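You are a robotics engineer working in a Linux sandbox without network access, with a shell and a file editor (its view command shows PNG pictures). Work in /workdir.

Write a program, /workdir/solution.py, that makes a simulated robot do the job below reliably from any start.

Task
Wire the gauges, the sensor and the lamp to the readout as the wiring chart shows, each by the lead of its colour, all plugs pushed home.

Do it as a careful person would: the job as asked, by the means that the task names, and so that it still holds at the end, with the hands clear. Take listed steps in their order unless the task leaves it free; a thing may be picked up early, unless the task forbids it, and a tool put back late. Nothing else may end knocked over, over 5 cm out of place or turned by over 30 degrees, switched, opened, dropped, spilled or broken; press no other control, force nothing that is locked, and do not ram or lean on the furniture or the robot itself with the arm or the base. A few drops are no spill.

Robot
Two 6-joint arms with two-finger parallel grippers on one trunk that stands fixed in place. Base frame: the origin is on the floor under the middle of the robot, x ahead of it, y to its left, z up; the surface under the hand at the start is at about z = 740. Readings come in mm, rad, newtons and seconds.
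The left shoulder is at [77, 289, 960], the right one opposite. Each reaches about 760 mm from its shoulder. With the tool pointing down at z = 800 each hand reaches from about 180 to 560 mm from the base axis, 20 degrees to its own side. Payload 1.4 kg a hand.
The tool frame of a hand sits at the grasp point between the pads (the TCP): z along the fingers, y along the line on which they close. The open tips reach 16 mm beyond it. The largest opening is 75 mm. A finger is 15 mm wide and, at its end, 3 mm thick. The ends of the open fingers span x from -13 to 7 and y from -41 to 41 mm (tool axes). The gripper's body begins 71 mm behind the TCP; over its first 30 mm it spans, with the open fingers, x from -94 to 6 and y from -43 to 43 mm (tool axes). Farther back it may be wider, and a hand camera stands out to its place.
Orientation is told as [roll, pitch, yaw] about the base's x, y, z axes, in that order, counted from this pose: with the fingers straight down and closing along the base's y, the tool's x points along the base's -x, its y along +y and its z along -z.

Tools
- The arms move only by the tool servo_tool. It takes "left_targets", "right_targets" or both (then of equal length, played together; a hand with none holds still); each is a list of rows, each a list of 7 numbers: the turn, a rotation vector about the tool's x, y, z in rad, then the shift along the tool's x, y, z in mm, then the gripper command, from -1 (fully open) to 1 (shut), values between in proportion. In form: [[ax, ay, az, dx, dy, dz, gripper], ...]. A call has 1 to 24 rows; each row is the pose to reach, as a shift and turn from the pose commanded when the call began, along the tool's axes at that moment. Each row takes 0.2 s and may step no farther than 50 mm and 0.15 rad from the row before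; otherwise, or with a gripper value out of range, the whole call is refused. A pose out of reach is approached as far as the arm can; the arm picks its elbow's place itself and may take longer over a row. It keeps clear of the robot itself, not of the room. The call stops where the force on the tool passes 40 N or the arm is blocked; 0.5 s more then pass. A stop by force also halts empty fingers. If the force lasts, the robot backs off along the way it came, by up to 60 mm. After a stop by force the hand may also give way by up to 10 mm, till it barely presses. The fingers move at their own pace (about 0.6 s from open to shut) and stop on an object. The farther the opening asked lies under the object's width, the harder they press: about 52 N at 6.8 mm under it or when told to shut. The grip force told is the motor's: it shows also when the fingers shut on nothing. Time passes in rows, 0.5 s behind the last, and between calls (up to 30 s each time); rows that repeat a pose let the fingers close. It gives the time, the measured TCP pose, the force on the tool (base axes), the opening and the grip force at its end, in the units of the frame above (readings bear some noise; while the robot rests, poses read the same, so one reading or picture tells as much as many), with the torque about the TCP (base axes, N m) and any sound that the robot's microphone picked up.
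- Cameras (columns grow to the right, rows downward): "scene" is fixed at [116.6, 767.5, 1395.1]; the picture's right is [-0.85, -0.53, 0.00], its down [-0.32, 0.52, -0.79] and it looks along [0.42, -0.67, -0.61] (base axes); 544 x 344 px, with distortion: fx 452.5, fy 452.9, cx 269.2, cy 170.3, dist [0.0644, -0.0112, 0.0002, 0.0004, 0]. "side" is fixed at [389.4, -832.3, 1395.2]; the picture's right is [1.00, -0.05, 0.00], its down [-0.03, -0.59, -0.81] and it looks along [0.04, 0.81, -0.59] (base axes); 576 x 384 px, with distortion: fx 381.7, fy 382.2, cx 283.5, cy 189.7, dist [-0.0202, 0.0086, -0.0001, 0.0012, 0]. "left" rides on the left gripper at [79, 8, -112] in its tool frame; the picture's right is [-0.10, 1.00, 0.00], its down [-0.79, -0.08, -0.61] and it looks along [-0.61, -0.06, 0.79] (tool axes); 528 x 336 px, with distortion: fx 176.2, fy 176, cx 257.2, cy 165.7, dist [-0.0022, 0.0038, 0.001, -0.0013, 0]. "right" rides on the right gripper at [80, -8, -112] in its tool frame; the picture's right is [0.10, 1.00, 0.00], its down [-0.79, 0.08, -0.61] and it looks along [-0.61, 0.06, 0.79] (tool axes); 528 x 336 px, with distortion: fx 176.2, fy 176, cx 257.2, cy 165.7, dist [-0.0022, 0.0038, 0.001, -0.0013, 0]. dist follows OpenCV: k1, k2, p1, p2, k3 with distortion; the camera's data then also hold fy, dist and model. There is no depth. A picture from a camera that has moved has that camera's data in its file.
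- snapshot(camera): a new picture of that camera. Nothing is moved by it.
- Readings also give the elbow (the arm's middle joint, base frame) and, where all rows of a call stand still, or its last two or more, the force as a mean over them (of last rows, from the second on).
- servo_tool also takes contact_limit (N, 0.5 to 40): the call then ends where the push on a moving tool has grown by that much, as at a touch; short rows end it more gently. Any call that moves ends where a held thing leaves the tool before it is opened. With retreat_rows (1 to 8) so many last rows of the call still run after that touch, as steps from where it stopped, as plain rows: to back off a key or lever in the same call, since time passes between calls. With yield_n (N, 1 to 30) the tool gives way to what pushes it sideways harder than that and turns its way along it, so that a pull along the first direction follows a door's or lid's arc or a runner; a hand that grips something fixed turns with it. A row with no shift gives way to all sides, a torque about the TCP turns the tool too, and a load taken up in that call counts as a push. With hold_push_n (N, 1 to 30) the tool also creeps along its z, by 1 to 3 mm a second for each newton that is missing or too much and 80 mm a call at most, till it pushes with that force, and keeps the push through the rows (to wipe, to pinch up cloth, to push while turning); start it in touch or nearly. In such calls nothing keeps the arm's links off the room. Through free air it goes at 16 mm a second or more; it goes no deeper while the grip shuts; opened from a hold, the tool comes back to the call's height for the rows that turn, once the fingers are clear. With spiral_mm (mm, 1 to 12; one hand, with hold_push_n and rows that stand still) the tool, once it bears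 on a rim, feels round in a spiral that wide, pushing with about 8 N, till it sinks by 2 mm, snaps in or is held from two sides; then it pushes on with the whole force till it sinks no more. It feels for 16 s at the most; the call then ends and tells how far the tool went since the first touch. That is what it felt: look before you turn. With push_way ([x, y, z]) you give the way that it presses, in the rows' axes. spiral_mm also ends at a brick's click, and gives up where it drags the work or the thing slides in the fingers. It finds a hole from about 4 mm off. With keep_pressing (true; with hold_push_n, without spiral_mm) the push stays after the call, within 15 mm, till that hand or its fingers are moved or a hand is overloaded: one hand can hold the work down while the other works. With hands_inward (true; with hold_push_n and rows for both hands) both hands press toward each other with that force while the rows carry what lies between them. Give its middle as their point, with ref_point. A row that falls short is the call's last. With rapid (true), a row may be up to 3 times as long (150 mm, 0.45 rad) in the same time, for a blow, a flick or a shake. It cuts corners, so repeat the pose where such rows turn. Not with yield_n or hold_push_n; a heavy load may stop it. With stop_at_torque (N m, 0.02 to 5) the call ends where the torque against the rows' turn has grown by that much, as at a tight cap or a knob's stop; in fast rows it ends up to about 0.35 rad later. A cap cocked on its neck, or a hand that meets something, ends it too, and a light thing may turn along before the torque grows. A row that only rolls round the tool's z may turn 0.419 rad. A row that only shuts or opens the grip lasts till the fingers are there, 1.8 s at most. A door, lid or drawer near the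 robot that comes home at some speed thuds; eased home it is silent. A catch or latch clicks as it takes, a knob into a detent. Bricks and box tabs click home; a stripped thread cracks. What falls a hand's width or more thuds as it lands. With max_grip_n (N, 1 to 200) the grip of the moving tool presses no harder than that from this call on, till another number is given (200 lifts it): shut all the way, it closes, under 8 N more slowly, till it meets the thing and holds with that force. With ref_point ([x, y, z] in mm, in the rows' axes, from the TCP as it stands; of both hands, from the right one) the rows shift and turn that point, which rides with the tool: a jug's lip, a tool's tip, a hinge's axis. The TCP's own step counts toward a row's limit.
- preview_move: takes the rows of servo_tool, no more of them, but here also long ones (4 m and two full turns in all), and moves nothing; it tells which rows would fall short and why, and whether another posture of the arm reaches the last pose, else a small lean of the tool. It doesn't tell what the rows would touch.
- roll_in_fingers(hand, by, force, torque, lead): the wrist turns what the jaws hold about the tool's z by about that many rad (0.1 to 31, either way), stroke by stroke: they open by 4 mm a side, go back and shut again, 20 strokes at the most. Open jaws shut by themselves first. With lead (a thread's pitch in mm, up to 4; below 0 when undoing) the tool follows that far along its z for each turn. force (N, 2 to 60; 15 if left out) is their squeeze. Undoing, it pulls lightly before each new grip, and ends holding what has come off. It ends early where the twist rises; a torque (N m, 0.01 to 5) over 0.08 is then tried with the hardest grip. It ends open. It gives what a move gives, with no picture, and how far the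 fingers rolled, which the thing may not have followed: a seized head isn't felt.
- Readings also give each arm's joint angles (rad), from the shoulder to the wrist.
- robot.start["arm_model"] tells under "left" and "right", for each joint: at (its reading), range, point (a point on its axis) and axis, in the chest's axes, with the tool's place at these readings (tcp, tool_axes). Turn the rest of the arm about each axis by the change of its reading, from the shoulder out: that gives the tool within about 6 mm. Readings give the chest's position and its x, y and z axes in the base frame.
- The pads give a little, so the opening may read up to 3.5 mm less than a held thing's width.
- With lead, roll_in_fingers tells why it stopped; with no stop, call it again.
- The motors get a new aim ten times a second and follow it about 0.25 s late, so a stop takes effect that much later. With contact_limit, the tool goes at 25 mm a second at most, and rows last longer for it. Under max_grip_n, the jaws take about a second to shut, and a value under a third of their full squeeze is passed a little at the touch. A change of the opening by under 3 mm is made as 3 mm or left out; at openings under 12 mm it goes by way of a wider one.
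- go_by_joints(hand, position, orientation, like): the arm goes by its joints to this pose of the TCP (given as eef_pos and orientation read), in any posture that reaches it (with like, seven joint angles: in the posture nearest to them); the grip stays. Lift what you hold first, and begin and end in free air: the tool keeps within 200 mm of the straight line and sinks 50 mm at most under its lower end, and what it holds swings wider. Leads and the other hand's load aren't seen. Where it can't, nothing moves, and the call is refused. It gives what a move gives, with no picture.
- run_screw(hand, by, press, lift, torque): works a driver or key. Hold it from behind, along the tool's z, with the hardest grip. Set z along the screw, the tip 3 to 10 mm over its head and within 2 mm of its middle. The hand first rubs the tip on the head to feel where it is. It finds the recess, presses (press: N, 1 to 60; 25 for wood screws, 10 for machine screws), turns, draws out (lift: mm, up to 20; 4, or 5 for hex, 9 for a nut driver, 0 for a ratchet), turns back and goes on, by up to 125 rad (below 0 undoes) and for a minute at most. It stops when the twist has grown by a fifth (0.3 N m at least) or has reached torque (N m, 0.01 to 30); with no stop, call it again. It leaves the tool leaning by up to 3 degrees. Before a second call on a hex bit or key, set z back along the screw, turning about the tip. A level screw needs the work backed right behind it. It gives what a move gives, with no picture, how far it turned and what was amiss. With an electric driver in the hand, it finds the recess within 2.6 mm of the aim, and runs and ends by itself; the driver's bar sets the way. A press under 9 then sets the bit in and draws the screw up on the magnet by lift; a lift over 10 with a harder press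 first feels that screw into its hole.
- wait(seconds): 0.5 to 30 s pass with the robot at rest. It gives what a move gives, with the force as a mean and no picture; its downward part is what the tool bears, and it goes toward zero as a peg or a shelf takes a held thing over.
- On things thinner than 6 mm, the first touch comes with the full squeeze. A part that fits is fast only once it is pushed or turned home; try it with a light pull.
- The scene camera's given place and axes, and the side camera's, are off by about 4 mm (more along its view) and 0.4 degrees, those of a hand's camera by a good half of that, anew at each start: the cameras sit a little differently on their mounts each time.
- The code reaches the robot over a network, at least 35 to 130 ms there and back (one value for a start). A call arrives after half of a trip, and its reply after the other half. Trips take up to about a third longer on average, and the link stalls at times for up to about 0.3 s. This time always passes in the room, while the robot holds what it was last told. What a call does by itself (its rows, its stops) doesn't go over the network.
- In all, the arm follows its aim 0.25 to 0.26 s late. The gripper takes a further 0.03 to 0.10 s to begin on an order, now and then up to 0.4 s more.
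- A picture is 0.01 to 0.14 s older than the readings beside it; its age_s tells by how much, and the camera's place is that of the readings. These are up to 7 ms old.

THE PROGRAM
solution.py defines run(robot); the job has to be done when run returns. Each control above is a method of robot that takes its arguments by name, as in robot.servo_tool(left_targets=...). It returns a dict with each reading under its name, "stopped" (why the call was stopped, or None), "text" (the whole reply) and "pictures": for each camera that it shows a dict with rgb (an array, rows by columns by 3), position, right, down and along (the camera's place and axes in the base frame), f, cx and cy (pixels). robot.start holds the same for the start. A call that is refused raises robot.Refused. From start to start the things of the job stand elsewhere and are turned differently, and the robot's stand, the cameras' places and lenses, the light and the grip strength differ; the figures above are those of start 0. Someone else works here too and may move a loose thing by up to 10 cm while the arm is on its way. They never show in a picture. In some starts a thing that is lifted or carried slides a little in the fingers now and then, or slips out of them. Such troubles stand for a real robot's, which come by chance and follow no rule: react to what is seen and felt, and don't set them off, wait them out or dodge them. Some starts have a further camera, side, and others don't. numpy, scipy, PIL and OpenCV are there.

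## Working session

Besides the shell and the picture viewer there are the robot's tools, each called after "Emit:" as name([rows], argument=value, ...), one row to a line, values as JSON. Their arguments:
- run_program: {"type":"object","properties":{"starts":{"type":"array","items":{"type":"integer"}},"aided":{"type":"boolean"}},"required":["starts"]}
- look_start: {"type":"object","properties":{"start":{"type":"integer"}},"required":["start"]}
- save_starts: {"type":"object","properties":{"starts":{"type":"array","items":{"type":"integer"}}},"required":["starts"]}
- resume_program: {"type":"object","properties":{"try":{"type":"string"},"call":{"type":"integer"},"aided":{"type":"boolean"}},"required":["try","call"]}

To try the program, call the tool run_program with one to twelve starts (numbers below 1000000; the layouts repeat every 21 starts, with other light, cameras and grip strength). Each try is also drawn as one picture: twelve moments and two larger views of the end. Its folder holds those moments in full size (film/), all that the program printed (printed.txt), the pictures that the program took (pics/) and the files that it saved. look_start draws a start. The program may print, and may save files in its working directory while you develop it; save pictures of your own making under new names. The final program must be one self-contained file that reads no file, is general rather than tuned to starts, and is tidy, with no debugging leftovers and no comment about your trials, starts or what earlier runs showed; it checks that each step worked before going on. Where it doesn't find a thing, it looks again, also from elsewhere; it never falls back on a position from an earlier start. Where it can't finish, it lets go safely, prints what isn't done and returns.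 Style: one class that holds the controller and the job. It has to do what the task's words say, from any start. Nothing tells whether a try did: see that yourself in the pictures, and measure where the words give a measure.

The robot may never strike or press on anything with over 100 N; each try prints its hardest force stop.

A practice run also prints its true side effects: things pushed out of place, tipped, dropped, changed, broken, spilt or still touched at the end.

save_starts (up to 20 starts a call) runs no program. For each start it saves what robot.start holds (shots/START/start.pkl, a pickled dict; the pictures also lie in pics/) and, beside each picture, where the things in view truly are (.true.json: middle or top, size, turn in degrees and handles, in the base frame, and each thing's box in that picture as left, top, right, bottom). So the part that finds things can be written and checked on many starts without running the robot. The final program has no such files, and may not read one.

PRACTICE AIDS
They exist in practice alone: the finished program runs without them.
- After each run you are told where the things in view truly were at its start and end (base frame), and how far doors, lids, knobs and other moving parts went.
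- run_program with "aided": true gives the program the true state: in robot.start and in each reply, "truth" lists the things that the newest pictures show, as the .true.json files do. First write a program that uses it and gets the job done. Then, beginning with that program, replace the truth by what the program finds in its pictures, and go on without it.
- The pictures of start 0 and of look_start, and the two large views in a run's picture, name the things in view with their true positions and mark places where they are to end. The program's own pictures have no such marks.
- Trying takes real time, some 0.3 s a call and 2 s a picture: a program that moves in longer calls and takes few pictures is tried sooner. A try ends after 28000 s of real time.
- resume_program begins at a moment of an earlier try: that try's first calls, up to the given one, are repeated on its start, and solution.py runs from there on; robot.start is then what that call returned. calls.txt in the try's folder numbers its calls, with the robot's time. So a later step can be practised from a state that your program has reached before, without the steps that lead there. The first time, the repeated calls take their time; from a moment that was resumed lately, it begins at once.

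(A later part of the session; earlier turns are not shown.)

```bash
cd /workdir && cat src/10_vision.py
```

```text
# ---------------------------------------------------------------- vision

@dataclass
class View:
    """A picture with its camera; `blocked` marks where the robot hides the scene."""

    rgb: np.ndarray
    frame: np.ndarray
    focal: np.ndarray
    centre: np.ndarray
    lens: np.ndarray
    blocked: np.ndarray

    @classmethod
    def of(cls, picture):
        rotation = nearest_rotation(np.array([picture[k] for k in ("right", "down", "along")]).T)
        return cls(picture["rgb"].astype(np.float32), pose(rotation, picture["position"]),
                   np.array([picture["f"], picture.get("fy", picture["f"])]),
                   np.array([picture["cx"], picture["cy"]]),
                   np.array(picture.get("dist", np.zeros(5)), float),
                   np.zeros(picture["rgb"].shape[:2], np.float32))

    @property
    def eye(self):
        return self.frame[:3, 3]

    def moved(self, correction):
        return replace(self, frame=correction @ self.frame)

    def project(self, points):
        local = (np.asarray(points, float) - self.eye) @ self.frame[:3, :3]
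        depth = np.maximum(local[..., 2], 1.0)
        x, y = local[..., 0] / depth, local[..., 1] / depth
        k1, k2, p1, p2, k3 = self.lens
        r = np.minimum(x * x + y * y, 3.5)
        gain = 1 + r * (k1 + r * (k2 + r * k3))
        return self.centre + self.focal * np.stack(
            [x * gain + 2 * p1 * x * y + p2 * (r + 2 * x * x),
             y * gain + 2 * p2 * x * y + p1 * (r + 2 * y * y)], -1)

    def rays(self, pixels):
        normal = (np.asarray(pixels, float).reshape(-1, 1, 2) - self.centre) / self.focal
        normal = cv2.undistortPoints(normal, np.eye(3), self.lens).reshape(-1, 2)
        return unit(np.c_[normal, np.ones(len(normal))] @ self.frame[:3, :3].T)

    def sees(self, pixels):
        return sample(self.blocked, pixels, outside=1.0) < 0.01

    def block(self, spheres):
        """Mark the picture where these spheres are."""
        around = np.linspace(0, 2 * np.pi, 12, endpoint=False)[:, None]
        for *middle, radius in spheres:
            way = middle - self.eye
            distance = np.linalg.norm(way)
            if way @ self.frame[:3, 2] < 1.2 * radius:
                continue
            a = unit(np.cross(way, self.frame[:3, 1]))
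            rim = np.cos(around) * a + np.sin(around) * np.cross(way / distance, a)
            rim = self.project(middle + rim * radius / np.sqrt(1 - (radius / distance) ** 2))
            cv2.fillConvexPoly(self.blocked, np.clip(rim, -9999, 9999).round().astype(np.int32), 1)


def sample(image, pixels, outside=None, method=cv2.INTER_LINEAR):
    """The image's values at pixels of any shape; beyond its border `outside`, or the border's."""
    shape = pixels.shape[:-1]
    flat = np.clip(pixels, -9999, 9999).reshape(-1, 2).astype(np.float32)
    count = len(flat)
    flat = np.vstack([flat, np.zeros((1024 - count % 1024, 2), np.float32)]).reshape(-1, 1024, 2)
    border = cv2.BORDER_REPLICATE if outside is None else cv2.BORDER_CONSTANT
    values = cv2.remap(image, flat, None, method, borderMode=border, borderValue=outside or 0)
    return values.reshape((-1,) + image.shape[2:])[:count].reshape(shape + image.shape[2:])


def ramp(values, low, high):
    return np.clip((values - low) / (high - low), 0, 1)


def likeness(rgb, colour):
    """For each pixel, from 0 to 1, how much it has this colour."""
    hue, saturation, value = np.moveaxis(cv2.cvtColor(rgb / 255, cv2.COLOR_RGB2HSV), -1, 0)
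    if colour == "black":
        around = cv2.morphologyEx(cv2.blur(value, (3, 3)), cv2.MORPH_CLOSE, np.ones((41, 41)))
        value = value / (around + 0.02)
        return ramp(value, 0.7, 0.3) * ramp(saturation * value, 0.2, 0.1)
    off = np.abs((hue - HUES[colour] + 180) % 360 - 180)
    width = 25 if colour in ("blue", "green") else 12
    return ramp(off, width + 2, width - 4) * ramp(saturation, 0.22, 0.52) * ramp(value, 0.08, 0.16)


def image_normals(view, points, ways):
    pixels = view.project(points)
    along = unit(view.project(points + 0.5 * ways) - pixels)
    return pixels, along, np.stack([-along[..., 1], along[..., 0]], -1)


def find_edges(view, points, ways, reach):
    """Search across each projected edge for the picture's; gives pixels, normals, strength."""
    pixels, along, normal = image_normals(view, points, ways)
    steps = np.arange(-reach - 1, reach + 1.01, 0.25)
    grid = (pixels[:, None, None] + normal[:, None, None] * steps[:, None, None]
            + along[:, None, None] * np.array([-1.0, 0, 1])[:, None])
    profile = sample(view.rgb, grid, method=cv2.INTER_CUBIC).mean(2)
    change = np.linalg.norm(profile[:, 6:] - profile[:, :-6], axis=2)
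    peak = change.argmax(1)
    inner = np.clip(peak, 1, change.shape[1] - 2)
    a, b, c = (change[np.arange(len(peak)), inner + k] for k in (-1, 0, 1))
    offset = steps[inner + 3] + 0.125 * (a - c) / np.minimum(a - 2 * b + c, -1e-6)
    found = pixels + normal * offset[:, None]
    clear = view.sees(found + 2 * normal) & view.sees(found - 2 * normal)
    return found, normal, np.where((peak == inner) & clear, b, 0)


def edge_evidence(view, points, ways, weights, frames, blur):
    """For each of the frames, how well the picture's edges back the edges carried by it."""
    image = cv2.GaussianBlur(view.rgb, (0, 0), blur)
    across = blur * image_normals(view, points, ways)[2]
    pixels = view.project(points @ frames[:, :3, :3].swapaxes(1, 2) + frames[:, None, :3, 3])
    change = np.linalg.norm(sample(image, pixels + across) - sample(image, pixels - across), axis=2)
    return ((np.minimum(change, 35) - 12) * view.sees(pixels)) @ weights


def fit_step(view, frame, points, found, normals, weights, scale, prior):
    """One robust step that moves `frame` (in its own axes) so that its points meet the picture's.

    The prior is the frame that was expected and the inverse of its covariance.
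    """
    pixels = view.project(carry(frame, points))
    error = ((found - pixels) * normals).sum(1)
    slope = np.stack([((view.project(carry(frame, points + step)) - pixels) * normals).sum(1) * 10
                      for step in 0.1 * np.eye(3)], 1)
    jacobian = np.c_[slope, np.cross(points, slope)]
    weights = weights / (1 + (error / scale) ** 2) ** 2
    expected, information = prior
    total = jacobian.T @ (jacobian * weights[:, None]) + information
    pull = jacobian.T @ (weights * error) + information @ twist_of(inverse(frame) @ expected)
    return frame @ screw(np.linalg.solve(total, pull)), error, total


def spread(millimetres, degrees):
    """The covariance of a pose with these standard deviations."""
    return np.diag(sizes(millimetres, degrees) ** 2)


def bench_edges(view):
    """The edges of the housings and of the display that this view can see, and their weights.

    Edges that crowd together in the picture are easily mistaken and count for little.
    """
    low, high = box_limits(HOUSINGS.values())
    parts = [box_outline((a + b) / 2, (b - a) / 2, HOUSING_ROUNDING, view.eye, 4)
             for a, b in zip(low, high)]
    x0, x1, y0, y1 = DISPLAY
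    top = HOUSINGS["readout"][4]
    long = [(x, y, top) for x in (x0, x1) for y in np.linspace(y0 + 3, y1 - 3, 28)]
    short = [(x, y, top) for y in (y0, y1) for x in np.linspace(x0 + 3, x1 - 3, 7)]
    parts.append((np.array(long + short), np.repeat(np.eye(3)[[1, 0]], [56, 14], 0), np.ones(70)))
    points, ways, outer = (np.concatenate(part) for part in zip(*parts))
    keep = ~hidden(points, view.eye, low + 1.5, high - 1.5) & view.sees(view.project(points))
    keep &= ((points - view.eye) @ view.frame[:3, 2] > 25)
    keep &= ~hidden(points, view.eye, *box_limits(FITTINGS, HOUSINGS["lamp"][4]))
    points, ways, outer = points[keep], ways[keep], outer[keep]
    pixels, along, normal = image_normals(view, points, ways)
    apart = pixels - pixels[:, None]
    along, across = (np.abs(np.einsum("ijk,ik->ij", apart, way)) for way in (along, normal))
    in_line = ((along < 4) & (across < 0.7)).sum(1)
    beside = ((along < 4) & (across < 4)).sum(1) > in_line
    weights = np.where(outer, 1.0, 0.3) * np.where(points[:, 2] < 3, 0.7, 1)
    weights *= np.where(beside, 0.2, 1)
    keep = np.arange(len(points)) % np.maximum(in_line // 2, 1) == 0
    return points[keep], ways[keep], weights[keep]


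def socket_frame(name):
    """At the socket's mouth, with z the way in."""
    return tool_pose(SOCKETS[name], 0, 90 if name in DEVICE_SOCKETS else 0)


def find_socket(view, name, reach=2.0):
    """The pixel of a socket's dark hole in its light ring, or None."""
    frame = socket_frame(name)
    radius = 3.0 if name in WIDE_SOCKETS else 2.0
    around = np.linspace(0, 2 * np.pi, 12, endpoint=False)
    circle = np.c_[np.cos(around), np.sin(around), np.zeros(12)]
    hole, ring = (view.project(carry(frame, circle * r)) for r in (0.45 * radius, radius + 0.8))
    if (unit(frame[:3, 3] - view.eye) @ frame[:3, 2] < 0.3 or np.ptp(ring, axis=0).min() < 3.5
            or not view.sees(ring).all()):
        return None
    steps = np.arange(-reach, reach + 0.01, 0.1)
    moves = np.stack(np.meshgrid(steps, steps), -1).reshape(-1, 1, 2)
    grey = np.log(view.rgb.mean(2) + 10)
    inside, outside = (sample(grey, p + moves, method=cv2.INTER_CUBIC) for p in (hole, ring))
    score = outside.mean(1) - inside.mean(1)
    best = score.argmax()
    even = (outside[best] - inside[best].mean()).min() > 0.3 * score[best]
    if score[best] < 0.12 or not even or np.abs(moves[best]).max() > reach - 0.15:
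        return None
    return view.project(frame[:3, 3]) + moves[best, 0]


def fit_bench(view, pivot, doubt, frame):
    """Fit the bench, first taken to have its pivot at `frame`, to the picture.

    Gives that frame, its covariance and the weight of the edges that back it.
    """
    prior = (shift(pivot), np.linalg.inv(doubt))
    points, ways, weights = bench_edges(view.moved(shift(pivot) @ inverse(frame)))
    if len(points) < 10:
        return frame, doubt, 0
    holes = {}
    for reach in (4, 3, 2.5, 2, 1.5, 1.5, 1.5):
        now = view.moved(shift(pivot) @ inverse(frame))
        found, normals, strength = find_edges(now, points, ways, reach)
        if reach == 2:
            holes = {name: find_socket(now, name) for name in SOCKETS}
            holes = {name: pixel for name, pixel in holes.items() if pixel is not None}
        spots = np.reshape([SOCKETS[name] for name in holes], (-1, 3)).repeat(2, 0)
        pixels = np.reshape(list(holes.values()), (-1, 2)).repeat(2, 0)
        trust = np.r_[weights * ramp(strength, 8, 30), np.full(len(spots), 6.0)]
        frame, error, total = fit_step(
            view, frame, np.vstack([points, spots]) - pivot, np.vstack([found, pixels]),
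            np.vstack([normals, np.tile(np.eye(2), (len(holes), 1))]), 2 * trust, reach / 2, prior)
    return frame, np.linalg.inv(total), trust @ np.exp(-(error / 0.7) ** 2)


def register(view, pivot, doubt):
    """Correct a view's pose by the bench that it shows.

    The view may be off by a shift and a turn about the pivot, of the covariance `doubt`.
    Gives the correction, its covariance and the weight of the edges that back it.
    """
    points, ways, weights = bench_edges(view)
    if len(points) < 10:
        return np.eye(4), doubt, 0
    root, dice = np.linalg.cholesky(doubt), np.random.default_rng(0)
    guess, starts = np.zeros(6), [shift(pivot)]
    for width, blur in ((1.3, 3.0), (0.4, 2.0), (0.15, 1.2)):
        draws = guess + width * dice.standard_normal((600, 6))
        frames = np.array([shift(pivot) @ screw(root @ draw) @ shift(-pivot) for draw in draws])
        score = edge_evidence(view, points, ways, weights, frames, blur) - 4 * (draws ** 2).sum(1)
        guess = draws[score.argmax()]
    starts.append(shift(pivot) @ screw(root @ guess))
    fits = [fit_bench(view, pivot, doubt, start) for start in starts]
    strain = [np.sum(np.linalg.solve(root, twist_of(shift(-pivot) @ fit[0])) ** 2) for fit in fits]
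    frame, covariance, backing = fits[np.argmax([fit[2] for fit in fits] - 0.5 * np.array(strain))]
    return shift(pivot) @ inverse(frame), covariance, backing


def locate_bench(views):
    """The bench frame in the base frame, from views given in the base frame."""
    marks = {"blue": "micrometer", "green": "ring gauge", "yellow": "sensor"}
    grid = np.stack(np.meshgrid(np.arange(200, 520, 5.0), np.arange(-260, 260, 5.0),
                                [TABLE_HEIGHT], indexing="ij"), -1).reshape(-1, 3)
    score = np.zeros(len(grid))
    for view in views:
        for colour, name in marks.items():
            x0, x1, y0, y1, top = HOUSINGS[name]
            spots = [(x, y, z) for y in np.linspace(y0 + 6, y1 - 6, 4)
                     for x, z in ((x0, 8), (x0, 30), (x0 + 6, top), (x0 + 25, top), (x1 - 5, top))]
            image = cv2.GaussianBlur(likeness(view.rgb, colour), (0, 0), 1.5)
            score += sample(image, view.project(grid[:, None] + spots), outside=0.0).mean(1)
    rough = shift(grid[score.argmax()])
    steps = np.arange(-36, 37, 3.0)
    frames = np.array([shift(x, y, 0) @ turn([0, 0, np.radians(angle)])
                       for x in steps for y in steps for angle in range(-6, 7, 2)])
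    score = np.zeros(len(frames))
    for view in views:
        view = view.moved(inverse(rough))
        points, ways, weights = bench_edges(view)
        if len(points):
            score += edge_evidence(view, points[::2], ways[::2], weights[::2], frames, 1.5)
    return rough @ frames[score.argmax()]
```

```bash
cd /workdir && cat src/20_plugs.py src/30_job.py
```

```text
def on_table(points, margin):
    x0, x1, y0, y1 = TABLE
    x, y = points[..., 0], points[..., 1]
    return (x > x0 + margin) & (x < x1 - margin) & (y > y0 + margin) & (y < y1 - margin)


def on_plane(view, pixels, height):
    rays = view.rays(pixels)
    return view.eye + rays * (height - view.eye[2]) / np.minimum(rays[:, 2:], -1e-3)


def table_map(view, height, step, middle=None, size=None):
    """Points of a level plane over the table, their pixels, and which of them the view sees."""
    if middle is None:
        bounds = np.reshape(TABLE, (2, 2))
        middle, size = bounds.mean(1), np.ptp(bounds, axis=1) / 2
    xs, ys = (np.arange(-s, s + 0.01, step) + m for s, m in zip(size * np.ones(2), middle))
    grid = np.stack(np.meshgrid(xs, ys, [height]), -1)[:, :, 0]
    pixels = view.project(grid)
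    seen = view.sees(pixels) & on_table(grid, 2) & ((grid - view.eye) @ view.frame[:3, 2] > 20)
    low, high = box_limits([*HOUSINGS.values(), *FITTINGS, CHART_ROOM])
    seen[seen] = ~hidden(grid[seen], view.eye, low - 1, high + 1)
    return grid, pixels, seen


def plug_outline(view, plug):
    """The silhouette of a plug's body: points and ways in its frame, pixels, outward normals."""
    points, ways, outer = box_outline(np.zeros(3), PLUG_HALF, PLUG_ROUNDING,
                                      carry(inverse(plug), view.eye), 3)
    points, ways = points[outer], ways[outer]
    pixels, _, normals = image_normals(view, carry(plug, points), ways @ plug[:3, :3].T)
    normals *= np.sign(((pixels - view.project(plug[:3, 3])) * normals).sum(1))[:, None]
    return points, ways, pixels, normals


def match_plug(view, tint, dark, plugs, reach, step):
    """Which of these plug poses, shifted in the picture, fits best: score, pose and pixel."""
    steps = np.arange(-reach, reach + 0.01, step)
    moves = np.stack(np.meshgrid(steps, steps), -1).reshape(-1, 1, 2)
    marked = np.maximum(tint, dark)
    best = (-1, None, None)
    for plug in plugs:
        _, _, rim, normals = plug_outline(view, plug)
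        middle = view.project(plug[:3, 3])
        inside, outside = (sample(tint, rim + k * normals + moves) for k in (-1.5, 1.5))
        shape = (np.clip(1.6 * (inside - outside), -0.5, 1) * view.sees(rim + moves)).mean(1)
        filled = sample(tint, (rim + middle) / 2 + moves).mean(1)
        hull = cv2.convexHull((rim + normals).astype(np.float32))
        ends = []
        for sign in (-1, 1):
            line = view.project(carry(plug, [(0, 0, sign * z) for z in range(20, 42, 3)]))
            free = [cv2.pointPolygonTest(hull, tuple(map(float, p)), False) < 0 for p in line]
            ends.append(sample(marked, line + moves) @ free / max(sum(free), 1))
        score = filled * (0.7 * shape + 0.3 * np.clip(1.5 * (ends[0] - ends[1]), -1, 1))
        if score.max() > best[0]:
            best = (score.max(), plug, middle + moves[score.argmax(), 0])
    return best


def find_plugs(view, colour, middle=None, size=None):
    """The plugs of a colour that lie on the table, as (score, pose), the surest first."""
    tint, dark = (likeness(view.rgb, c).astype(np.float32) for c in (colour, "black"))
    grid, pixels, seen = table_map(view, PLUG_HALF[0], 2.0, middle, size)
    bulk = cv2.blur(sample(tint, pixels) * seen, (7, 7))
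    peaks = np.argwhere((bulk > 0.55) & (bulk == cv2.dilate(bulk, np.ones((9, 9)))))
    plugs, tried = [], []
    for row, column in sorted(peaks, key=lambda peak: -bulk[tuple(peak)]):
        place = grid[row, column]
        if len(tried) > 40 or any(np.linalg.norm(place - other) < 12 for other in tried):
            continue
        tried.append(place)
        scale = view.focal[0] / ((place - view.eye) @ view.frame[:3, 2])
        heading = 0
        for turns, reach, step in ((range(0, 360, 15), 14, 2), (range(-9, 10, 3), 3, 0.75)):
            guesses = [lying_plug(*place[:2], heading + angle) for angle in turns]
            score, plug, pixel = match_plug(view, tint, dark, guesses, reach * scale, step * scale)
            place, heading = on_plane(view, pixel, PLUG_HALF[0])[0], heading_of(plug)
            if score < 0.3:
                break
        free = box_distance(place, *box_limits(HOUSINGS.values())) > 5 and on_table(place, 4)
        if score > 0.45 and free:
            plugs.append((score, lying_plug(*place[:2], heading)))
    plugs.sort(key=lambda found: -found[0])
    return [(score, plug) for k, (score, plug) in enumerate(plugs)
            if all(np.linalg.norm(plug[:2, 3] - other[:2, 3]) > 17 for _, other in plugs[:k])]


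def fit_plug(view, colour, plug, doubt, reach=3):
    """Refine a plug's pose, of covariance `doubt`, on the edges of its body.

    Gives the pose, its covariance and the share of its outline that the picture backs.
    """
    prior = (plug, np.linalg.inv(doubt))
    tint = likeness(view.rgb, colour).astype(np.float32)
    for reach in (reach, reach, 2, 2, 1.5, 1.5):
        points, ways, pixels, outward = plug_outline(view, plug)
        found, normals, strength = find_edges(view, carry(plug, points), ways @ plug[:3, :3].T,
                                              reach)
        drop = sample(tint, found - 2 * outward) - sample(tint, found + 2.5 * outward)
        weights = 3 * ramp(strength, 8, 30) * ramp(drop, 0.1, 0.5)
        plug, error, total = fit_step(view, plug, points, found + 0.2 * outward, normals,
                                      weights, reach / 2, prior)
    return plug, np.linalg.inv(total), np.mean((np.abs(error) < 0.7) & (weights > 0.5))


def find_held(view, colour, held, millimetres, degrees):
    """Search round `held` for the plug between the fingers, in a view in the tool frame.

    Gives a score from 0 to 1 and the plug's pose.
    """
    tint, dark = (likeness(view.rgb, c).astype(np.float32) for c in (colour, "black"))
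    steps = np.arange(-3 * millimetres, 3 * millimetres + 0.01, 1.0)
    moves = np.stack(np.meshgrid(steps, [0], steps), -1).reshape(-1, 1, 3)
    best = (-np.inf, 0, held)
    for angle in np.arange(-3 * degrees, 3 * degrees + 0.01, 3.0):
        plug = shift(GRIP_POINT) @ turn([0, np.radians(angle), 0]) @ shift(-GRIP_POINT) @ held
        points, _, _, outward = plug_outline(view, plug)
        rim = view.project(carry(plug, points) + moves)
        edge = sample(tint, rim - 1.2 * outward) - sample(tint, rim + 1.2 * outward)
        boot = view.project(carry(plug, [(0, 0, z) for z in (-18, -21, -24)]) + moves)
        score = 0.85 * edge.mean(1) + 0.15 * sample(dark, boot).mean(1)
        cost = 0.004 * ((angle / degrees) ** 2 + (moves[:, 0] ** 2).sum(1) / millimetres ** 2)
        k = (score - cost).argmax()
        best = max(best, (score[k] - cost[k], score[k], shift(moves[k, 0]) @ plug),
                   key=lambda entry: entry[0])
    return best[1:]


def find_mounting(views):
    """How far a hand's camera sits from where it is said to, from views in the tool frame.

    The open fingers are matched as dark wedges before a lighter ground.
    """
    edges = np.vstack([FINGER_EDGES, FINGER_EDGES * (1, -1, 1)])
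    points = np.linspace(edges[:, 0], edges[:, 1], 9, axis=1)
    _, _, outward = image_normals(views[0], points, unit(edges[:, 1:] - edges[:, :1]))
    middles = views[0].project(np.repeat([(-2, 39, 5), (-2, -39, 5)], 3, 0))[:, None]
    outward *= np.sign(((views[0].project(points) - middles) * outward).sum(-1, keepdims=True))
    greys = [np.log(view.rgb.mean(2) + 10) for view in views]
    best = np.zeros(3)
    for reach, step in ((11, 1), (1.5, 0.2)):
        steps = np.arange(-reach, reach + 0.01, step)
        moves = best + np.stack(np.meshgrid(steps, steps, steps), -1).reshape(-1, 3)
        pixels = views[0].project(points.reshape(-1, 3) - moves[:, None])
        across = 0.8 * outward.reshape(-1, 2)
        rise = np.array([sample(grey, pixels + across) - sample(grey, pixels - across)
                         for grey in greys])
        best = moves[np.minimum(rise, 0.4 + 0.3 * rise).mean((0, 2)).argmax()]
    return best


# ---------------------------------------------------------------- the robot and its job

class Wiring:
    """The controller and the job.

    The arms' readings are some millimetres and degrees off.  Every picture of the bench from a
    hand's camera gives a fix on that error, and all goals are true poses in the bench frame.
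    """

    def __init__(self, robot):
        self.robot, self.reading = robot, robot.start
        start, pictures = robot.start, robot.start["pictures"]
        self.fixed_cameras = [name for name in pictures if name not in HANDS]
        self.to_bench = inverse(locate_bench([View.of(pictures[c]) for c in self.fixed_cameras]))
        chest = self.to_bench @ pose(np.transpose(start["chest axes"]), start["chest position"])
        self.chain = {hand: Chain.of(start["arm_model"][hand], chest) for hand in HANDS}
        self.aim = {hand: self.read(hand) for hand in HANDS}
        self.opening = dict.fromkeys(HANDS, FULL_OPENING)
        self.fixes = {hand: [] for hand in HANDS}
        self.error_model = dict.fromkeys(HANDS)
        self.mounting = {hand: find_mounting([self.in_tool_frame(hand, pictures[hand])])
                         for hand in HANDS}
        self.held = dict.fromkeys(HANDS)        # the plug's pose in the tool frame
        self.seated = {}                        # socket: colour

    # ------------------------------------------------------------ where the hands are

    def read(self, hand):
        rotation = Rotation.from_euler("xyz", self.reading[f"{hand}_orientation"]).as_matrix()
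        return self.to_bench @ pose(rotation * (-1, 1, -1), self.reading[f"{hand}_eef_pos"])

    def angles(self, hand):
        return np.array(self.reading[f"{hand}_joint angles"])[JOINTS]

    def width(self, hand):
        return self.reading[f"{hand}_gripper_width"]

    def error_causes(self, hand, angles):
        """How offsets of the joints, the tool and the bench move the tool, each scaled to its size."""
        tool, jacobian = self.chain[hand].jacobian(angles)
        bench = np.eye(6)
        bench[:3, 3:] = np.cross(np.eye(3), tool[:3, 3]).T
        return np.hstack([jacobian * np.radians([0.5, 0.5, 0.7, 2, 2, 2]),
                          np.kron(np.eye(2), tool[:3, :3]) * sizes(3, 1.5),
                          bench * sizes((10, 10, 2), (0.2, 0.2, 1.5))])

    @staticmethod
    def error_link(first, second):
        """The covariance between the errors in two postures, each given as (angles, causes)."""
        apart = np.sum((first[0] - second[0]) ** 2)
        local = np.exp(-apart / 0.8) + 0.2 * np.exp(-apart / 0.03)
        return first[1] @ second[1].T + local * spread(1.5, 0.5)

    def add_fix(self, hand, error, covariance):
        angles, fixes = self.angles(hand), self.fixes[hand]
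        for fix in fixes:
            fix[2] += spread(0.4, 0.1) * np.exp(-np.sum((fix[0][0] - angles) ** 2))
        fixes.append([(angles, self.error_causes(hand, angles)), error, covariance])
        del fixes[:-50]
        links = np.block([[self.error_link(a[0], b[0]) + a[2] * (a is b) for b in fixes]
                          for a in fixes])
        self.error_model[hand] = np.linalg.inv(links)

    def error(self, hand, angles):
        """The nudge from the read pose to the true one in a posture, and its covariance."""
        posture, fixes = (angles, self.error_causes(hand, angles)), self.fixes[hand]
        covariance = self.error_link(posture, posture)
        if not fixes:
            return np.zeros(6), covariance
        links = np.hstack([self.error_link(posture, fix[0]) for fix in fixes])
        gain = links @ self.error_model[hand]
        return gain @ np.concatenate([fix[1] for fix in fixes]), covariance - gain @ links.T

    def where(self, hand):
        return nudge(self.read(hand), self.error(hand, self.angles(hand))[0])

    def posture_for(self, hand, goal):
        """The pose to be read and the joint angles that truly put the tool at the goal, or None."""
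        chain = self.chain[hand]
        angles = chain.solve(goal)
        for _ in range(2):
            if angles is None:
                return None
            read = nudge(goal, -self.error(hand, angles)[0])
            angles = chain.solve(read, angles)
        return None if angles is None else (read, angles)

    def spheres(self, hand):
        spheres = self.chain[hand].spheres(self.angles(hand), self.width(hand))
        spheres[:, :3] = carry(self.where(hand) @ inverse(self.read(hand)), spheres[:, :3])
        return spheres

    # ------------------------------------------------------------ looking

    def in_tool_frame(self, hand, picture):
        return View.of(picture).moved(inverse(self.read(hand)) @ self.to_bench)

    def look(self, hand):
        """A view from the hand's camera, set right by the bench wherever that shows."""
        return self.place(hand, self.robot.snapshot(camera=hand)["pictures"][hand])

    def place(self, hand, picture):
        tool = self.where(hand)
        view = self.in_tool_frame(hand, picture).moved(tool @ shift(self.mounting[hand]))
        for other in HANDS:
            view.block(self.spheres(other))
        if self.held[hand] is not None:
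            view.block([(*carry(tool @ self.held[hand], (0, 0, z)), 13) for z in (-30, -15, 0, 15)])
        doubt = self.error(hand, self.angles(hand))[1] + spread(1.5, 0.5)
        correction, covariance, backing = register(view, tool[:3, 3], doubt)
        if backing >= 15:
            self.add_fix(hand, difference(correction @ tool, self.read(hand)), 2 * covariance)
            view = view.moved(self.where(hand) @ inverse(tool))
        self.note(hand, view, backing, difference(correction @ tool, tool))
        return view

    def note(self, *args):
        pass

    # ------------------------------------------------------------ moving

    def servo(self, hand, poses, pressing=False, **options):
        """Play poses, as they are to be read; tells whether all were played.

        In free air the poses count from where the tool is, so its lag does not add up.
        """
        for first in range(0, len(poses), 24):
            rows = [twist_of(inverse(self.aim[hand]) @ goal)[[3, 4, 5, 0, 1, 2]].tolist()
                    + [1 - 2 * self.opening[hand] / FULL_OPENING] for goal in poses[first:first + 24]]
            self.reading = self.robot.servo_tool(**{f"{hand}_targets": rows}, **options)
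            halted = self.reading["stopped"] or "out of reach" in self.reading["text"]
            self.aim[hand] = poses[first + len(rows) - 1]
            if halted:
                self.aim[hand] = self.read(hand)
                return False
        if not pressing:
            self.aim[hand] = self.read(hand)
        return True

    def glide(self, hand, *goals, step=20, **options):
        """Move straight through true poses."""
        poses = [self.aim[hand]]
        for goal in goals:
            posture = self.posture_for(hand, goal)
            if posture is None:
                raise Trouble(f"the {hand} hand cannot reach its goal")
            poses += between(poses[-1], posture[0], step, 0.1)
        return self.servo(hand, poses[1:], **options)

    def settle(self, hand, goal, within=0.5):
        """Go to a true pose and take up the lag of the soft joints."""
        for _ in range(3):
            if not self.glide(hand, goal):
                raise Trouble(f"the {hand} hand was stopped")
            if np.abs(difference(goal, self.where(hand)) / sizes(within, within)).max() < 1:
                return

    def grip(self, hand, opening, force=200):
        self.opening[hand] = opening
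        self.servo(hand, [self.aim[hand]] * 2, pressing=True, max_grip_n=force)

    def obstacles(self):
        boxes = [*HOUSINGS.values(), *FITTINGS, CHART_ROOM]
        for name in self.seated:
            x, y, z = SOCKETS[name]
            boxes.append((x - 44, x, y - 8, y + 8, z + 8) if name in DEVICE_SOCKETS
                         else (x - 8, x + 8, y - 8, y + 8, z + 44))
        low, high = box_limits(boxes)
        shelf = carry(self.to_bench, np.reshape(SHELF, (3, 2)).T)
        return np.vstack([low, shelf[0]]), np.vstack([high, shelf[1]])

    def clearance(self, hand, angles, opening, held=None):
        """How far the arm in this posture, with what it holds, keeps off everything that stands."""
        chain = self.chain[hand]
        read = chain.links(angles)[0]
        tool = nudge(read, self.error(hand, angles)[0])
        spheres = chain.spheres(angles, opening)
        spheres[:, :3] = carry(tool @ inverse(read), spheres[:, :3])
        over_table = (spheres[:, 2] - spheres[:, 3])[spheres[:, 3] > 7].min()
        if held is not None:
            plug = carry(tool @ held, [(0, 0, -9), (0, 0, 9), (0, 0, 26)])
            spheres = np.vstack([spheres, np.c_[plug, (9, 9, 3)]])
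        return min(over_table, (box_distance(spheres[:, :3], *self.obstacles()) - spheres[:, 3]).min())

    def room(self, hand, goals, opening):
        """The least clearance (mm) or joint slack (degrees) at these poses; -1 if out of reach."""
        least = np.inf
        for goal in goals:
            posture = self.posture_for(hand, goal)
            if posture is None:
                return -1
            least = min(least, self.chain[hand].slack(posture[1]),
                        self.clearance(hand, posture[1], opening))
            if least < 0:
                break
        return least

    def travel(self, hand, goal, via=(), lowest=100):
        """Rise, swing over by way of the poses `via`, and come down to the goal."""
        chain, here = self.chain[hand], self.where(hand)
        opening = self.opening[hand] if self.held[hand] is None else 16
        best = (-np.inf, None)
        for height, back in ((lowest, 0), (lowest + 50, 0), (lowest, 60), (lowest + 50, 60),
                             (230, 0), (230, 60), (250, 130)):
            raised = [shift(-back, 0, max(0, height - p[2, 3])) @ p for p in (here, *via, goal)]
            stops = [self.posture_for(hand, p) for p in (*raised, goal)]
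            if any(stop is None for stop in stops):
                continue
            over = [stops[0][1]]
            for _, angles in stops[1:-1]:
                over += list(np.linspace(over[-1], angles,
                                         2 + int(np.abs(angles - over[-1]).max() / 0.1)))[1:]
            ends = [chain.solve(p, stop[1])
                    for stop, end in ((stops[0], self.read(hand)), (stops[-2], stops[-1][0]))
                    for p in between(stop[0], end, 20, 1)[:-1]]
            if any(angles is None for angles in ends):
                continue
            room = min([self.clearance(hand, q, opening, self.held[hand]) - 15 for q in over]
                       + [self.clearance(hand, q, opening) for q in ends])
            if room > best[0]:
                best = (room, [chain.links(q)[0] for q in over], stops)
            if room > 0:
                break
        if best[0] < -12:
            raise Trouble(f"the {hand} hand finds no free way")
        _, over, stops = best
        poses = [self.aim[hand]]
        for waypoint in (stops[0][0], *over[1:-1], stops[-2][0], stops[-1][0]):
            poses += between(poses[-1], waypoint, 35, 0.14)
        if not self.servo(hand, poses[1:]):
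            raise Trouble(f"the {hand} hand was stopped on its way")

    # ------------------------------------------------------------ taking a plug

    @staticmethod
    def grasp_pose(plug, tilt, yaw=0):
        """The tool's pose on a lying plug; with no yaw, the camera is on the side of the lead."""
        tool = tool_pose((0, 0, 0), heading_of(plug) + yaw, tilt)
        across = carry(plug, (0, 0, -3)) - carry(tool, GRIP_POINT)
        lowest = max(2.5, plug[2, 3] - 6)
        return shift(*across[:2], lowest - carry(tool, FINGERTIPS)[:, 2].min()) @ tool

    def plan_grasp(self, hand, plug, ways):
        """The first of these (tilt, yaw) that has room, with the opening for it, or None."""
        for tilt, yaw in ways:
            tool = self.grasp_pose(plug, tilt, yaw)
            for opening in (40, 27):
                if self.room(hand, [tool, shift(0, 0, HOVER) @ tool], opening) > 3:
                    return tilt, yaw, opening
        return None

    def pick(self, hand, colour, plug, tilt, yaw, opening):
        self.opening[hand] = opening
        self.travel(hand, shift(0, 0, HOVER) @ self.grasp_pose(plug, tilt, yaw))
        doubt = None
        for height in (HOVER, 25):
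            if height < HOVER:
                self.glide(hand, shift(0, 0, height) @ self.grasp_pose(plug, tilt, yaw))
            view = self.look(hand)
            if doubt is None:
                found = find_plugs(view, colour, plug[:2, 3], 24)
                if not found or found[0][1][:3, 2] @ plug[:3, 2] < 0.85:
                    raise Trouble(f"the {colour} plug is not where it was")
                plug, doubt = found[0][1], spread((1.2, 3, 3), (5, 2, 2))
            plug, doubt, share = fit_plug(view, colour, plug, doubt + spread(0.8, 1))
            self.note_plug('table', plug, share)
        tool = self.grasp_pose(plug, tilt, yaw)
        if self.room(hand, [tool], opening) < 0:
            raise Trouble(f"there is no room round the {colour} plug")
        self.glide(hand, shift(0, 0, 6) @ tool)
        self.glide(hand, tool)
        self.grip(hand, 0)
        if not 12.5 < self.width(hand) < 17.5:
            self.grip(hand, opening)
            raise Trouble(f"the fingers missed the {colour} plug")
        self.held[hand] = squared(inverse(self.where(hand)) @ plug)
        self.glide(hand, shift(0, 0, 50) @ tool)

    def note_plug(self, *args):
        pass

    def check_hold(self, hand, colour, view, millimetres=1.5, degrees=3):
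        """See how the plug sits in the fingers, where it may have slid and turned by so much."""
        view = replace(view, blocked=np.zeros_like(view.blocked)).moved(inverse(self.where(hand)))
        score, held = find_held(view, colour, squared(self.held[hand]), millimetres, degrees)
        held, _, share = fit_plug(view, colour, held, spread((1.5, 0.7, 1.5), (0.5, 3, 0.5)), 2)
        self.note_plug('held %.2f' % score, held, share)
        self.held[hand] = held

    def stand_up(self, hand, colour):
        """Turn the held plug in a light grip, pin against the readout's end, till it points down."""
        side = SIDE[hand]
        wall = tool_pose((-25, side * HOUSINGS["readout"][3], HOUSINGS["readout"][4] - 3), -side * 90)
        start = pin_angle(self.held[hand])
        reach = (self.held[hand][:3, 3] - GRIP_POINT) @ self.held[hand][:3, 2] + 16 + PIN_LENGTH[colour]

        def at(angle, gap=0):
            """The tool's pose when the pin makes this angle in the fingers."""
            tilt = min(angle + 60, READOUT_TILT)
            lean = np.radians(tilt - angle)
            place = np.array([reach * np.sin(lean) + 2 + gap, 0, 5 - reach * np.cos(lean)])
            return wall @ shift(place) @ turn([0, -np.radians(tilt), 0]) @ shift(-GRIP_POINT)

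        self.travel(hand, at(start, 15))
        self.look(hand)
        self.glide(hand, at(start, 3))
        self.grip(hand, 0, LIGHT_GRIP)
        self.glide(hand, *(at(angle) for angle in np.linspace(start, READOUT_TILT, 9)), step=5)
        self.look(hand)
        self.grip(hand, 0)
        self.glide(hand, at(READOUT_TILT, 10), shift(0, 0, 45) @ at(READOUT_TILT, 10))
        about = shift(GRIP_POINT) @ turn([0, np.radians(READOUT_TILT - start), 0]) @ shift(-GRIP_POINT)
        self.held[hand] = about @ self.held[hand]
```

```bash
cd /workdir && cat harness.py solution.py sheet.py; cat t15.py; cat util.py
```

```text
"""Development wrapper: logs, overlays, states for resuming."""
import pickle, os, glob, numpy as np, cv2, time
import wiring
from wiring import *
import builtins
LOG=[None]
def print(*a):
    if LOG[0] is None: builtins.print(*a)
    else: builtins.print(*a,file=LOG[0],flush=True)
np.set_printoptions(precision=2,suppress=True,linewidth=220)
def overlay(view,k=2,extra=(),edges=True):
    im=cv2.resize((255*(view.rgb/255)**.75).astype(np.uint8),None,fx=k,fy=k,interpolation=cv2.INTER_CUBIC)
    def dots(P,c):
        for u in (view.project(P)+.5)*k-.5:
            if np.isfinite(u).all() and abs(u).max()<5000: cv2.circle(im,tuple(int(round(x*16)) for x in u),12,c,-1,cv2.LINE_AA,4)
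    if edges:
        P=bench_edges(view)[0]
        if len(P): dots(P,(255,0,255))
        dots(np.array([p for p in SOCKETS.values() if (p-view.eye)@view.frame[:3,2]>20]).reshape(-1,3),(0,255,0))
    for plug in extra:
        dots(carry(plug,box_outline(np.zeros(3),PLUG_HALF,PLUG_ROUNDING,carry(inverse(plug),view.eye),3)[0]),(0,255,255)); dots(carry(plug,[(0,0,z) for z in (18,22,26,30)]),(255,255,0))
    return im
class Spy:
    def __init__(s,robot,job): s._r=robot; s._j=job; s.start=robot.start; s.Refused=robot.Refused; s.n=0
    def __getattr__(s,name):
        f=getattr(s._r,name)
        def call(**kw):
            r=f(**kw); s.n+=1
            if r.get('stopped'): print('   STOP',s.n,r['stopped'])
            elif 'out of reach' in r['text']: print('   REACH',s.n)
            return r
        return call
class Dev(Wiring):
    def __init__(s,robot,state=None):
        spy=Spy(robot,s); s.k=0; LOG[0]=open('log.txt','w')
        if state:
            s.__dict__.update(pickle.load(open(glob.glob(f'/workdir/runs/{state[0]}*/state_{state[1]}.pkl')[0],'rb'))); s.robot=spy; spy.n=s.calls
        else: super().__init__(spy); pickle.dump(robot.start,open('start.pkl','wb'))
    def mark(s,name):
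        s.calls=s.robot.n; print('MARK',name,'call',s.calls,'t',s.reading['t'])
        d={k:v for k,v in s.__dict__.items() if k not in('robot','last','raw')}; d['reading']={k:v for k,v in s.reading.items() if k!='pictures'}
        pickle.dump(d,open(f'state_{name}.pkl','wb'))
    def place(s,hand,picture):
        s.raw=picture; return super().place(hand,picture)
    def note(s,hand,view,backing,corr):
        s.k+=1; s.last=view
        print(f'  look {s.k} {hand} call {s.robot.n} backing',round(backing),'corr',corr[:3],np.degrees(corr[3:]))
        v=replace(view,rgb=view.rgb.astype(np.uint8),blocked=view.blocked.astype(np.uint8))
        pickle.dump(dict(view=v,raw=s.raw,reading={k:x for k,x in s.reading.items() if k!='pictures'},hand=hand,tool=s.where(hand),read=s.read(hand),held=s.held[hand],width=s.width(hand),seated=dict(s.seated)),open(f'look_{s.k:03d}.pkl','wb'))
    def note_plug(s,tag,plug,share):
        if tag=='table': print('   plug',plug[:3,3],'heading %.1f pitch %.1f roll %.1f share %.2f'%(heading_of(plug),np.degrees(np.arcsin(plug[2,2])),np.degrees(np.arcsin(plug[2,1])),share))
        else: print('  ',tag,plug[:3,3],'alpha %.1f'%pin_angle(plug),np.degrees(plug[1,[0,2]]),'share %.2f'%share)
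    def show(s,hand,tag='',goal=None):
        r=s.reading; T=s.where(hand); d=difference(s.read(hand),s.aim[hand]) if goal is None else difference(T,goal)
        print(tag,'t',r['t'],'p',T[:3,3],'d',d[:3],np.degrees(d[3:]),'F',r[hand+'_ft_force'],'w',r[hand+'_gripper_width'],r[hand+'_grip_force'])
def getlook(run,k):
    d=pickle.load(open(glob.glob(f'/workdir/runs/{run}*/look_{k:03d}.pkl')[0],'rb')); v=d['view']; d['view']=replace(v,rgb=v.rgb.astype(np.float32),blocked=v.blocked.astype(np.float32)); return d
import sys; sys.path.insert(0,'/workdir')
from harness import *
def run(robot):
    j=Dev(robot); h=hand='left'; c=colour='red'
    j.look(h)
    j.travel(h,tool_pose((90,300,170),-20,15)); v=j.look(h)
    P=[p for _,p in find_plugs(v,c)]; plug=min(P,key=lambda p:p[0,3])
    j.pick(h,c,plug,*j.plan_grasp(h,plug,[(40,0)])); j.check_hold(h,c,j.look(h))
    j.mark('picked'); self=j
    side = SIDE[hand]
    wall = tool_pose((-25, side * HOUSINGS["readout"][3], HOUSINGS["readout"][4] - 3), -side * 90)
    start = pin_angle(self.held[hand])
    reach = (self.held[hand][:3, 3] - GRIP_POINT) @ self.held[hand][:3, 2] + 16 + PIN_LENGTH[colour]; print('reach',reach)
    def at(angle, gap=0):
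        tilt = min(angle + 60, READOUT_TILT)
        lean = np.radians(tilt - angle)
        place = np.array([reach * np.sin(lean) + 2 + gap, 0, 5 - reach * np.cos(lean)])
        return wall @ shift(place) @ turn([0, -np.radians(tilt), 0]) @ shift(-GRIP_POINT)
    self.travel(hand, at(start, 15)); self.look(hand); self.glide(hand, at(start, 3)); j.mark('wall')
    self.grip(hand, 0, 5); j.show(h,'light'); j.check_hold(h,c,j.look(h),2,8)
    for a in np.linspace(start,12,7)[1:]:
        j.glide(h,at(a),step=5,pressing=True); j.show(h,'a %.0f'%a,at(a)); j.check_hold(h,c,j.look(h),2,8)
import sys; from harness import *; import util
run=sys.argv[1]; ks=[int(x) for x in sys.argv[2].split(',')]; k=float(sys.argv[3]) if len(sys.argv)>3 else 1.5; crop=int(sys.argv[4]) if len(sys.argv)>4 else 0
ims=[]
for n in ks:
    d=getlook(run,n); ex=[] if d['held'] is None else [d['tool']@d['held']]
    im=overlay(d['view'],k,ex if len(sys.argv)<6 else [],len(sys.argv)<6)
    if crop: im=im[int((160-crop)*k):int((160+crop)*k),int((257-crop)*k):int((257+crop)*k)]
    ims.append(util.lab(im[::-1,::-1],n))
util.save('a',util.grid(ims,max(1,min(len(ims),1600//ims[0].shape[1]))))
from wiring import *; import util,json,pickle
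np.set_printoptions(precision=1,suppress=True,linewidth=200)
d=util.load(0); O=pickle.load(open('O.pkl','rb'))
def layout(s):
    th={}
    for c in('scene','side','left','right'):
        for t in json.load(open(f'shots/{s}/pics/000_{c}.true.json'))['things']: th[t['name'],tuple(t['centre'])]=t
    out=[]
    for col in PIN_LENGTH:
        lead=[t for t in th.values() if t['name']==col+' lead']
        for t in th.values():
            if t['name']==col+' plug':
                cs=np.array(lead[0]['corners'])[:,:2]; tail=cs[np.linalg.norm(cs-t['centre'][:2],axis=1).argmin()]; u=t['centre'][:2]-tail
                out.append((col,np.array(t['centre'][:2]),np.degrees(np.arctan2(u[1],u[0]))))
    return out
def grasp(plug,tilt,yaw):
    T=tool_pose((0,0,0),heading_of(plug)+yaw,tilt); tip=np.r_[carry(plug,(0,0,-5.5*np.cos(np.radians(yaw))))[:2],1.5]
    return shift(tip-carry(T,FINGERTIP))@T
if __name__=='__main__':
  print(type(O),len(O))
  for s in range(21):
    o=np.array(O[s])[:2]; B=shift(*o,740); ch={h:Chain.of(d['arm_model'][h],inverse(B)@shift(d['chest position'])) for h in HANDS}
    lo,hi=box_limits([*HOUSINGS.values(),*FITTINGS,CHART_ROOM]); line=f'{s} {o.round()} '
    for col,p,hd in layout(s):
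        h='left' if col in('yellow','red') else 'right'; plug=lying_plug(*(p-o),hd)
        def ok(T):
            for up in(0,60):
                q=ch[h].solve(shift(0,0,up)@T)
                if q is None or ch[h].slack(q)<5: return False
                sp=ch[h].spheres(q,30)
                if (box_distance(sp[:,:3],lo,hi)-sp[:,3]).min()<2: return False
            return True
        k='D' if ok(grasp(plug,40,0)) else 'a' if any(ok(grasp(plug,t,y)) for t in(0,20,40,-20) for y in(0,180)) else 'y' if any(ok(grasp(plug,t,y+f)) for t in(0,20,40) for y in(-25,25) for f in (0,180)) else None
        if k is None:
            az=np.degrees(np.arctan2(p[1]-289*SIDE[h],p[0]-77)); k='r' if ok(tool_pose((*(p-o+15*unit(p-(77,289*SIDE[h]))),16),az,45)) else 'X'
            k+=f'({np.linalg.norm(p-(77,289*SIDE[h])):.0f})'
        line+=f' {col[:3]}:{k}'
    print(line)
import cv2, numpy as np, pickle, json, glob
def load(s):
    return pickle.load(open(f'/workdir/shots/{s}/start.pkl','rb'))
def save(name, rgb, scale=1):
    if scale!=1: rgb=cv2.resize(rgb,None,fx=scale,fy=scale,interpolation=cv2.INTER_CUBIC)
    cv2.imwrite(f'/workdir/v/{name}.png', rgb[...,::-1] if rgb.ndim==3 else rgb)
def grid(ims, cols):
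    h=max(i.shape[0] for i in ims); w=max(i.shape[1] for i in ims)
    rows=(len(ims)+cols-1)//cols
    out=np.zeros((rows*h,cols*w,3),np.uint8)
    for k,i in enumerate(ims):
        if i.ndim==2: i=np.dstack([i]*3)
        r,c=divmod(k,cols); out[r*h:r*h+i.shape[0],c*w:c*w+i.shape[1]]=i
    return out
def lab(im,t):
    im=np.ascontiguousarray(im).copy(); cv2.putText(im,str(t),(3,14),cv2.FONT_HERSHEY_SIMPLEX,0.5,(255,0,255),1,cv2.LINE_AA); return im
```

View /workdir/start0/pics/000_scene.png

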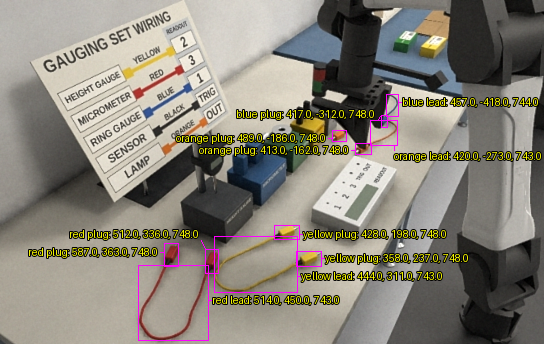

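```bash
cd /workdir && cat runs/013_start0/log.txt && python sheet.py 013 5,7,10,13 3 70 x
```

```text
  look 1 left call 1 backing 237 corr [-0.96  7.11  2.27] [-0.04 -0.8   1.98]
  look 2 left call 3 backing 186 corr [1.9  1.42 0.03] [-0.09 -0.07  0.25]
  look 3 left call 5 backing 73 corr [ 0.68 -1.69 -0.97] [ 0.1   0.14 -0.33]
   plug [160.5  305.27   6.7 ] heading -71.0 pitch -0.6 roll -1.9 share 0.75
  look 4 left call 7 backing 61 corr [0.16 0.65 0.46] [-0.08 -0.08  0.06]
   plug [160.91 305.     6.98] heading -71.0 pitch 0.7 roll -3.0 share 0.93
  look 5 left call 12 backing 57 corr [-0.29  0.04 -0.86] [0.01 0.14 0.01]
   held 0.33 [-6.59 -1.35  8.67] alpha -42.1 [-0.02 -0.08] share 0.54
MARK picked call 12 t 16.0
reach 32.16734465619277
  look 6 left call 14 backing 141 corr [-3.1   2.22  0.99] [-0.07 -0.37  0.08]
MARK wall call 15 t 20.9
light t 22.0 p [-24.39 146.08  58.89] d [ 0.  -0.1  0.1] [-0.11  0.    0.  ] F [1.9, 0.0, -0.5] w 15.7 9.0
  look 7 left call 17 backing 135 corr [ 0.01  0.91 -0.23] [ 0.05 -0.05  0.14]
   held 0.76 [-2.36 -0.72 11.62] alpha -31.2 [0.05 0.06] share 0.79
a -33 t 23.5 p [-25.87 142.91  63.15] d [-0.87  3.31 -0.73] [0.92 0.19 0.05] F [-0.7, 0.3, -0.5] w 15.7 9.0
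  look 8 left call 19 backing 140 corr [ 0.03  1.04 -0.02] [0.12 0.07 0.08]
   held 0.70 [-0.35 -0.39  7.82] alpha -30.4 [ 0.04 -0.11] share 0.71
a -24 t 25.0 p [-24.36 137.74  66.67] d [ 0.64  1.98 -0.5 ] [0.11 0.06 0.03] F [0.4, -0.5, -0.1] w 15.7 8.7
  look 9 left call 21 backing 144 corr [-0.1  -0.5  -0.15] [-0.04 -0.05 -0.06]
   held 0.67 [ 0.97 -0.19  6.25] alpha -30.4 [-0.01 -0.06] share 0.64
a -15 t 26.4 p [-24.36 133.56  69.12] d [ 0.64  2.11 -0.7 ] [ 0.01 -0.06 -0.  ] F [-0.3, 0.5, -0.4] w 15.7 8.4
  look 10 left call 23 backing 147 corr [ 0.15  0.31 -0.18] [-0.08 -0.05 -0.01]
   held 0.69 [-2.8  -0.22  4.03] alpha -46.6 [ 0.03 -0.05] share 0.39
a -6 t 27.8 p [-25.02 128.11  71.73] d [-0.02  1.34 -0.03] [-0.04 -0.09 -0.09] F [0.2, -0.8, 0.0] w 15.7 9.0
  look 11 left call 25 backing 143 corr [ 0.   -0.56  0.02] [-0.02  0.02 -0.05]
   held 0.67 [-2.94 -0.45  4.8 ] alpha -47.4 [ 0.02 -0.13] share 0.46
a 3 t 29.2 p [-24.84 121.62  72.97] d [ 0.16 -0.24  0.02] [-0.19 -0.13 -0.14] F [0.3, 1.7, 0.0] w 15.7 9.4
  look 12 left call 27 backing 161 corr [ 0.   -0.34  0.15] [ 0.02 -0.09  0.04]
   held 0.69 [-2.65 -0.15  5.4 ] alpha -47.3 [ 0.02 -0.1 ] share 0.43
a 12 t 30.6 p [-25.88 116.81  73.29] d [-0.88  0.   -0.06] [-0.21 -0.2  -0.13] F [-0.9, -0.4, 0.2] w 15.7 9.2
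  look 13 left call 29 backing 162 corr [-0.08  0.06 -0.04] [-0.02  0.06 -0.  ]
   held 0.72 [-2.96 -0.28  5.34] alpha -47.6 [ 0.   -0.21] share 0.57
```

View /workdir/v/a.png

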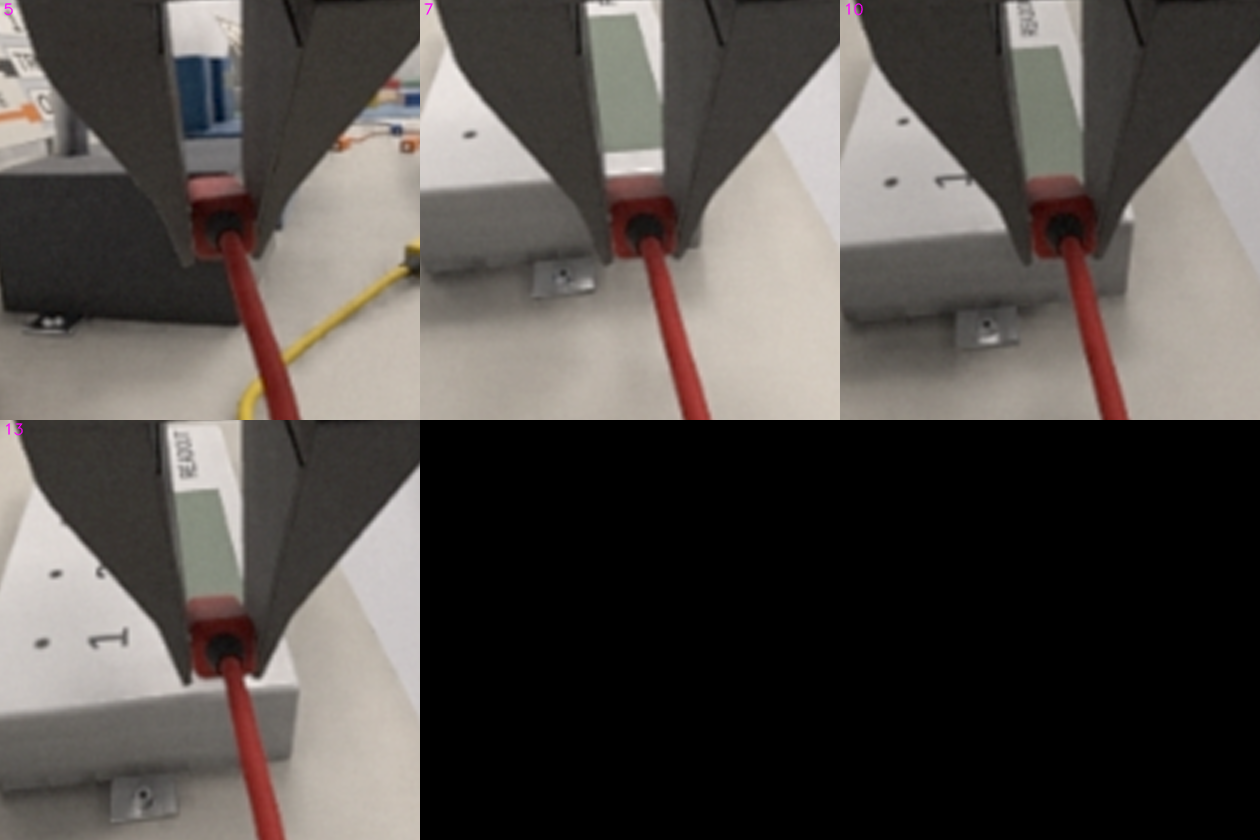

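```bash
cd /workdir && ls runs; for r in 008 009 010; do echo == $r; tail -n 32 runs/${r}_*/log.txt 2>/dev/null | cut -c1-190 || true; done
```

```text
003_start0
004_start0
005_start0
006_start0
007_start0
008_start0
009_start0
010_start0
011_start0
012_start1
012_start17
012_start3
012_start9
013_start0
== 008
== 009
== 010
```

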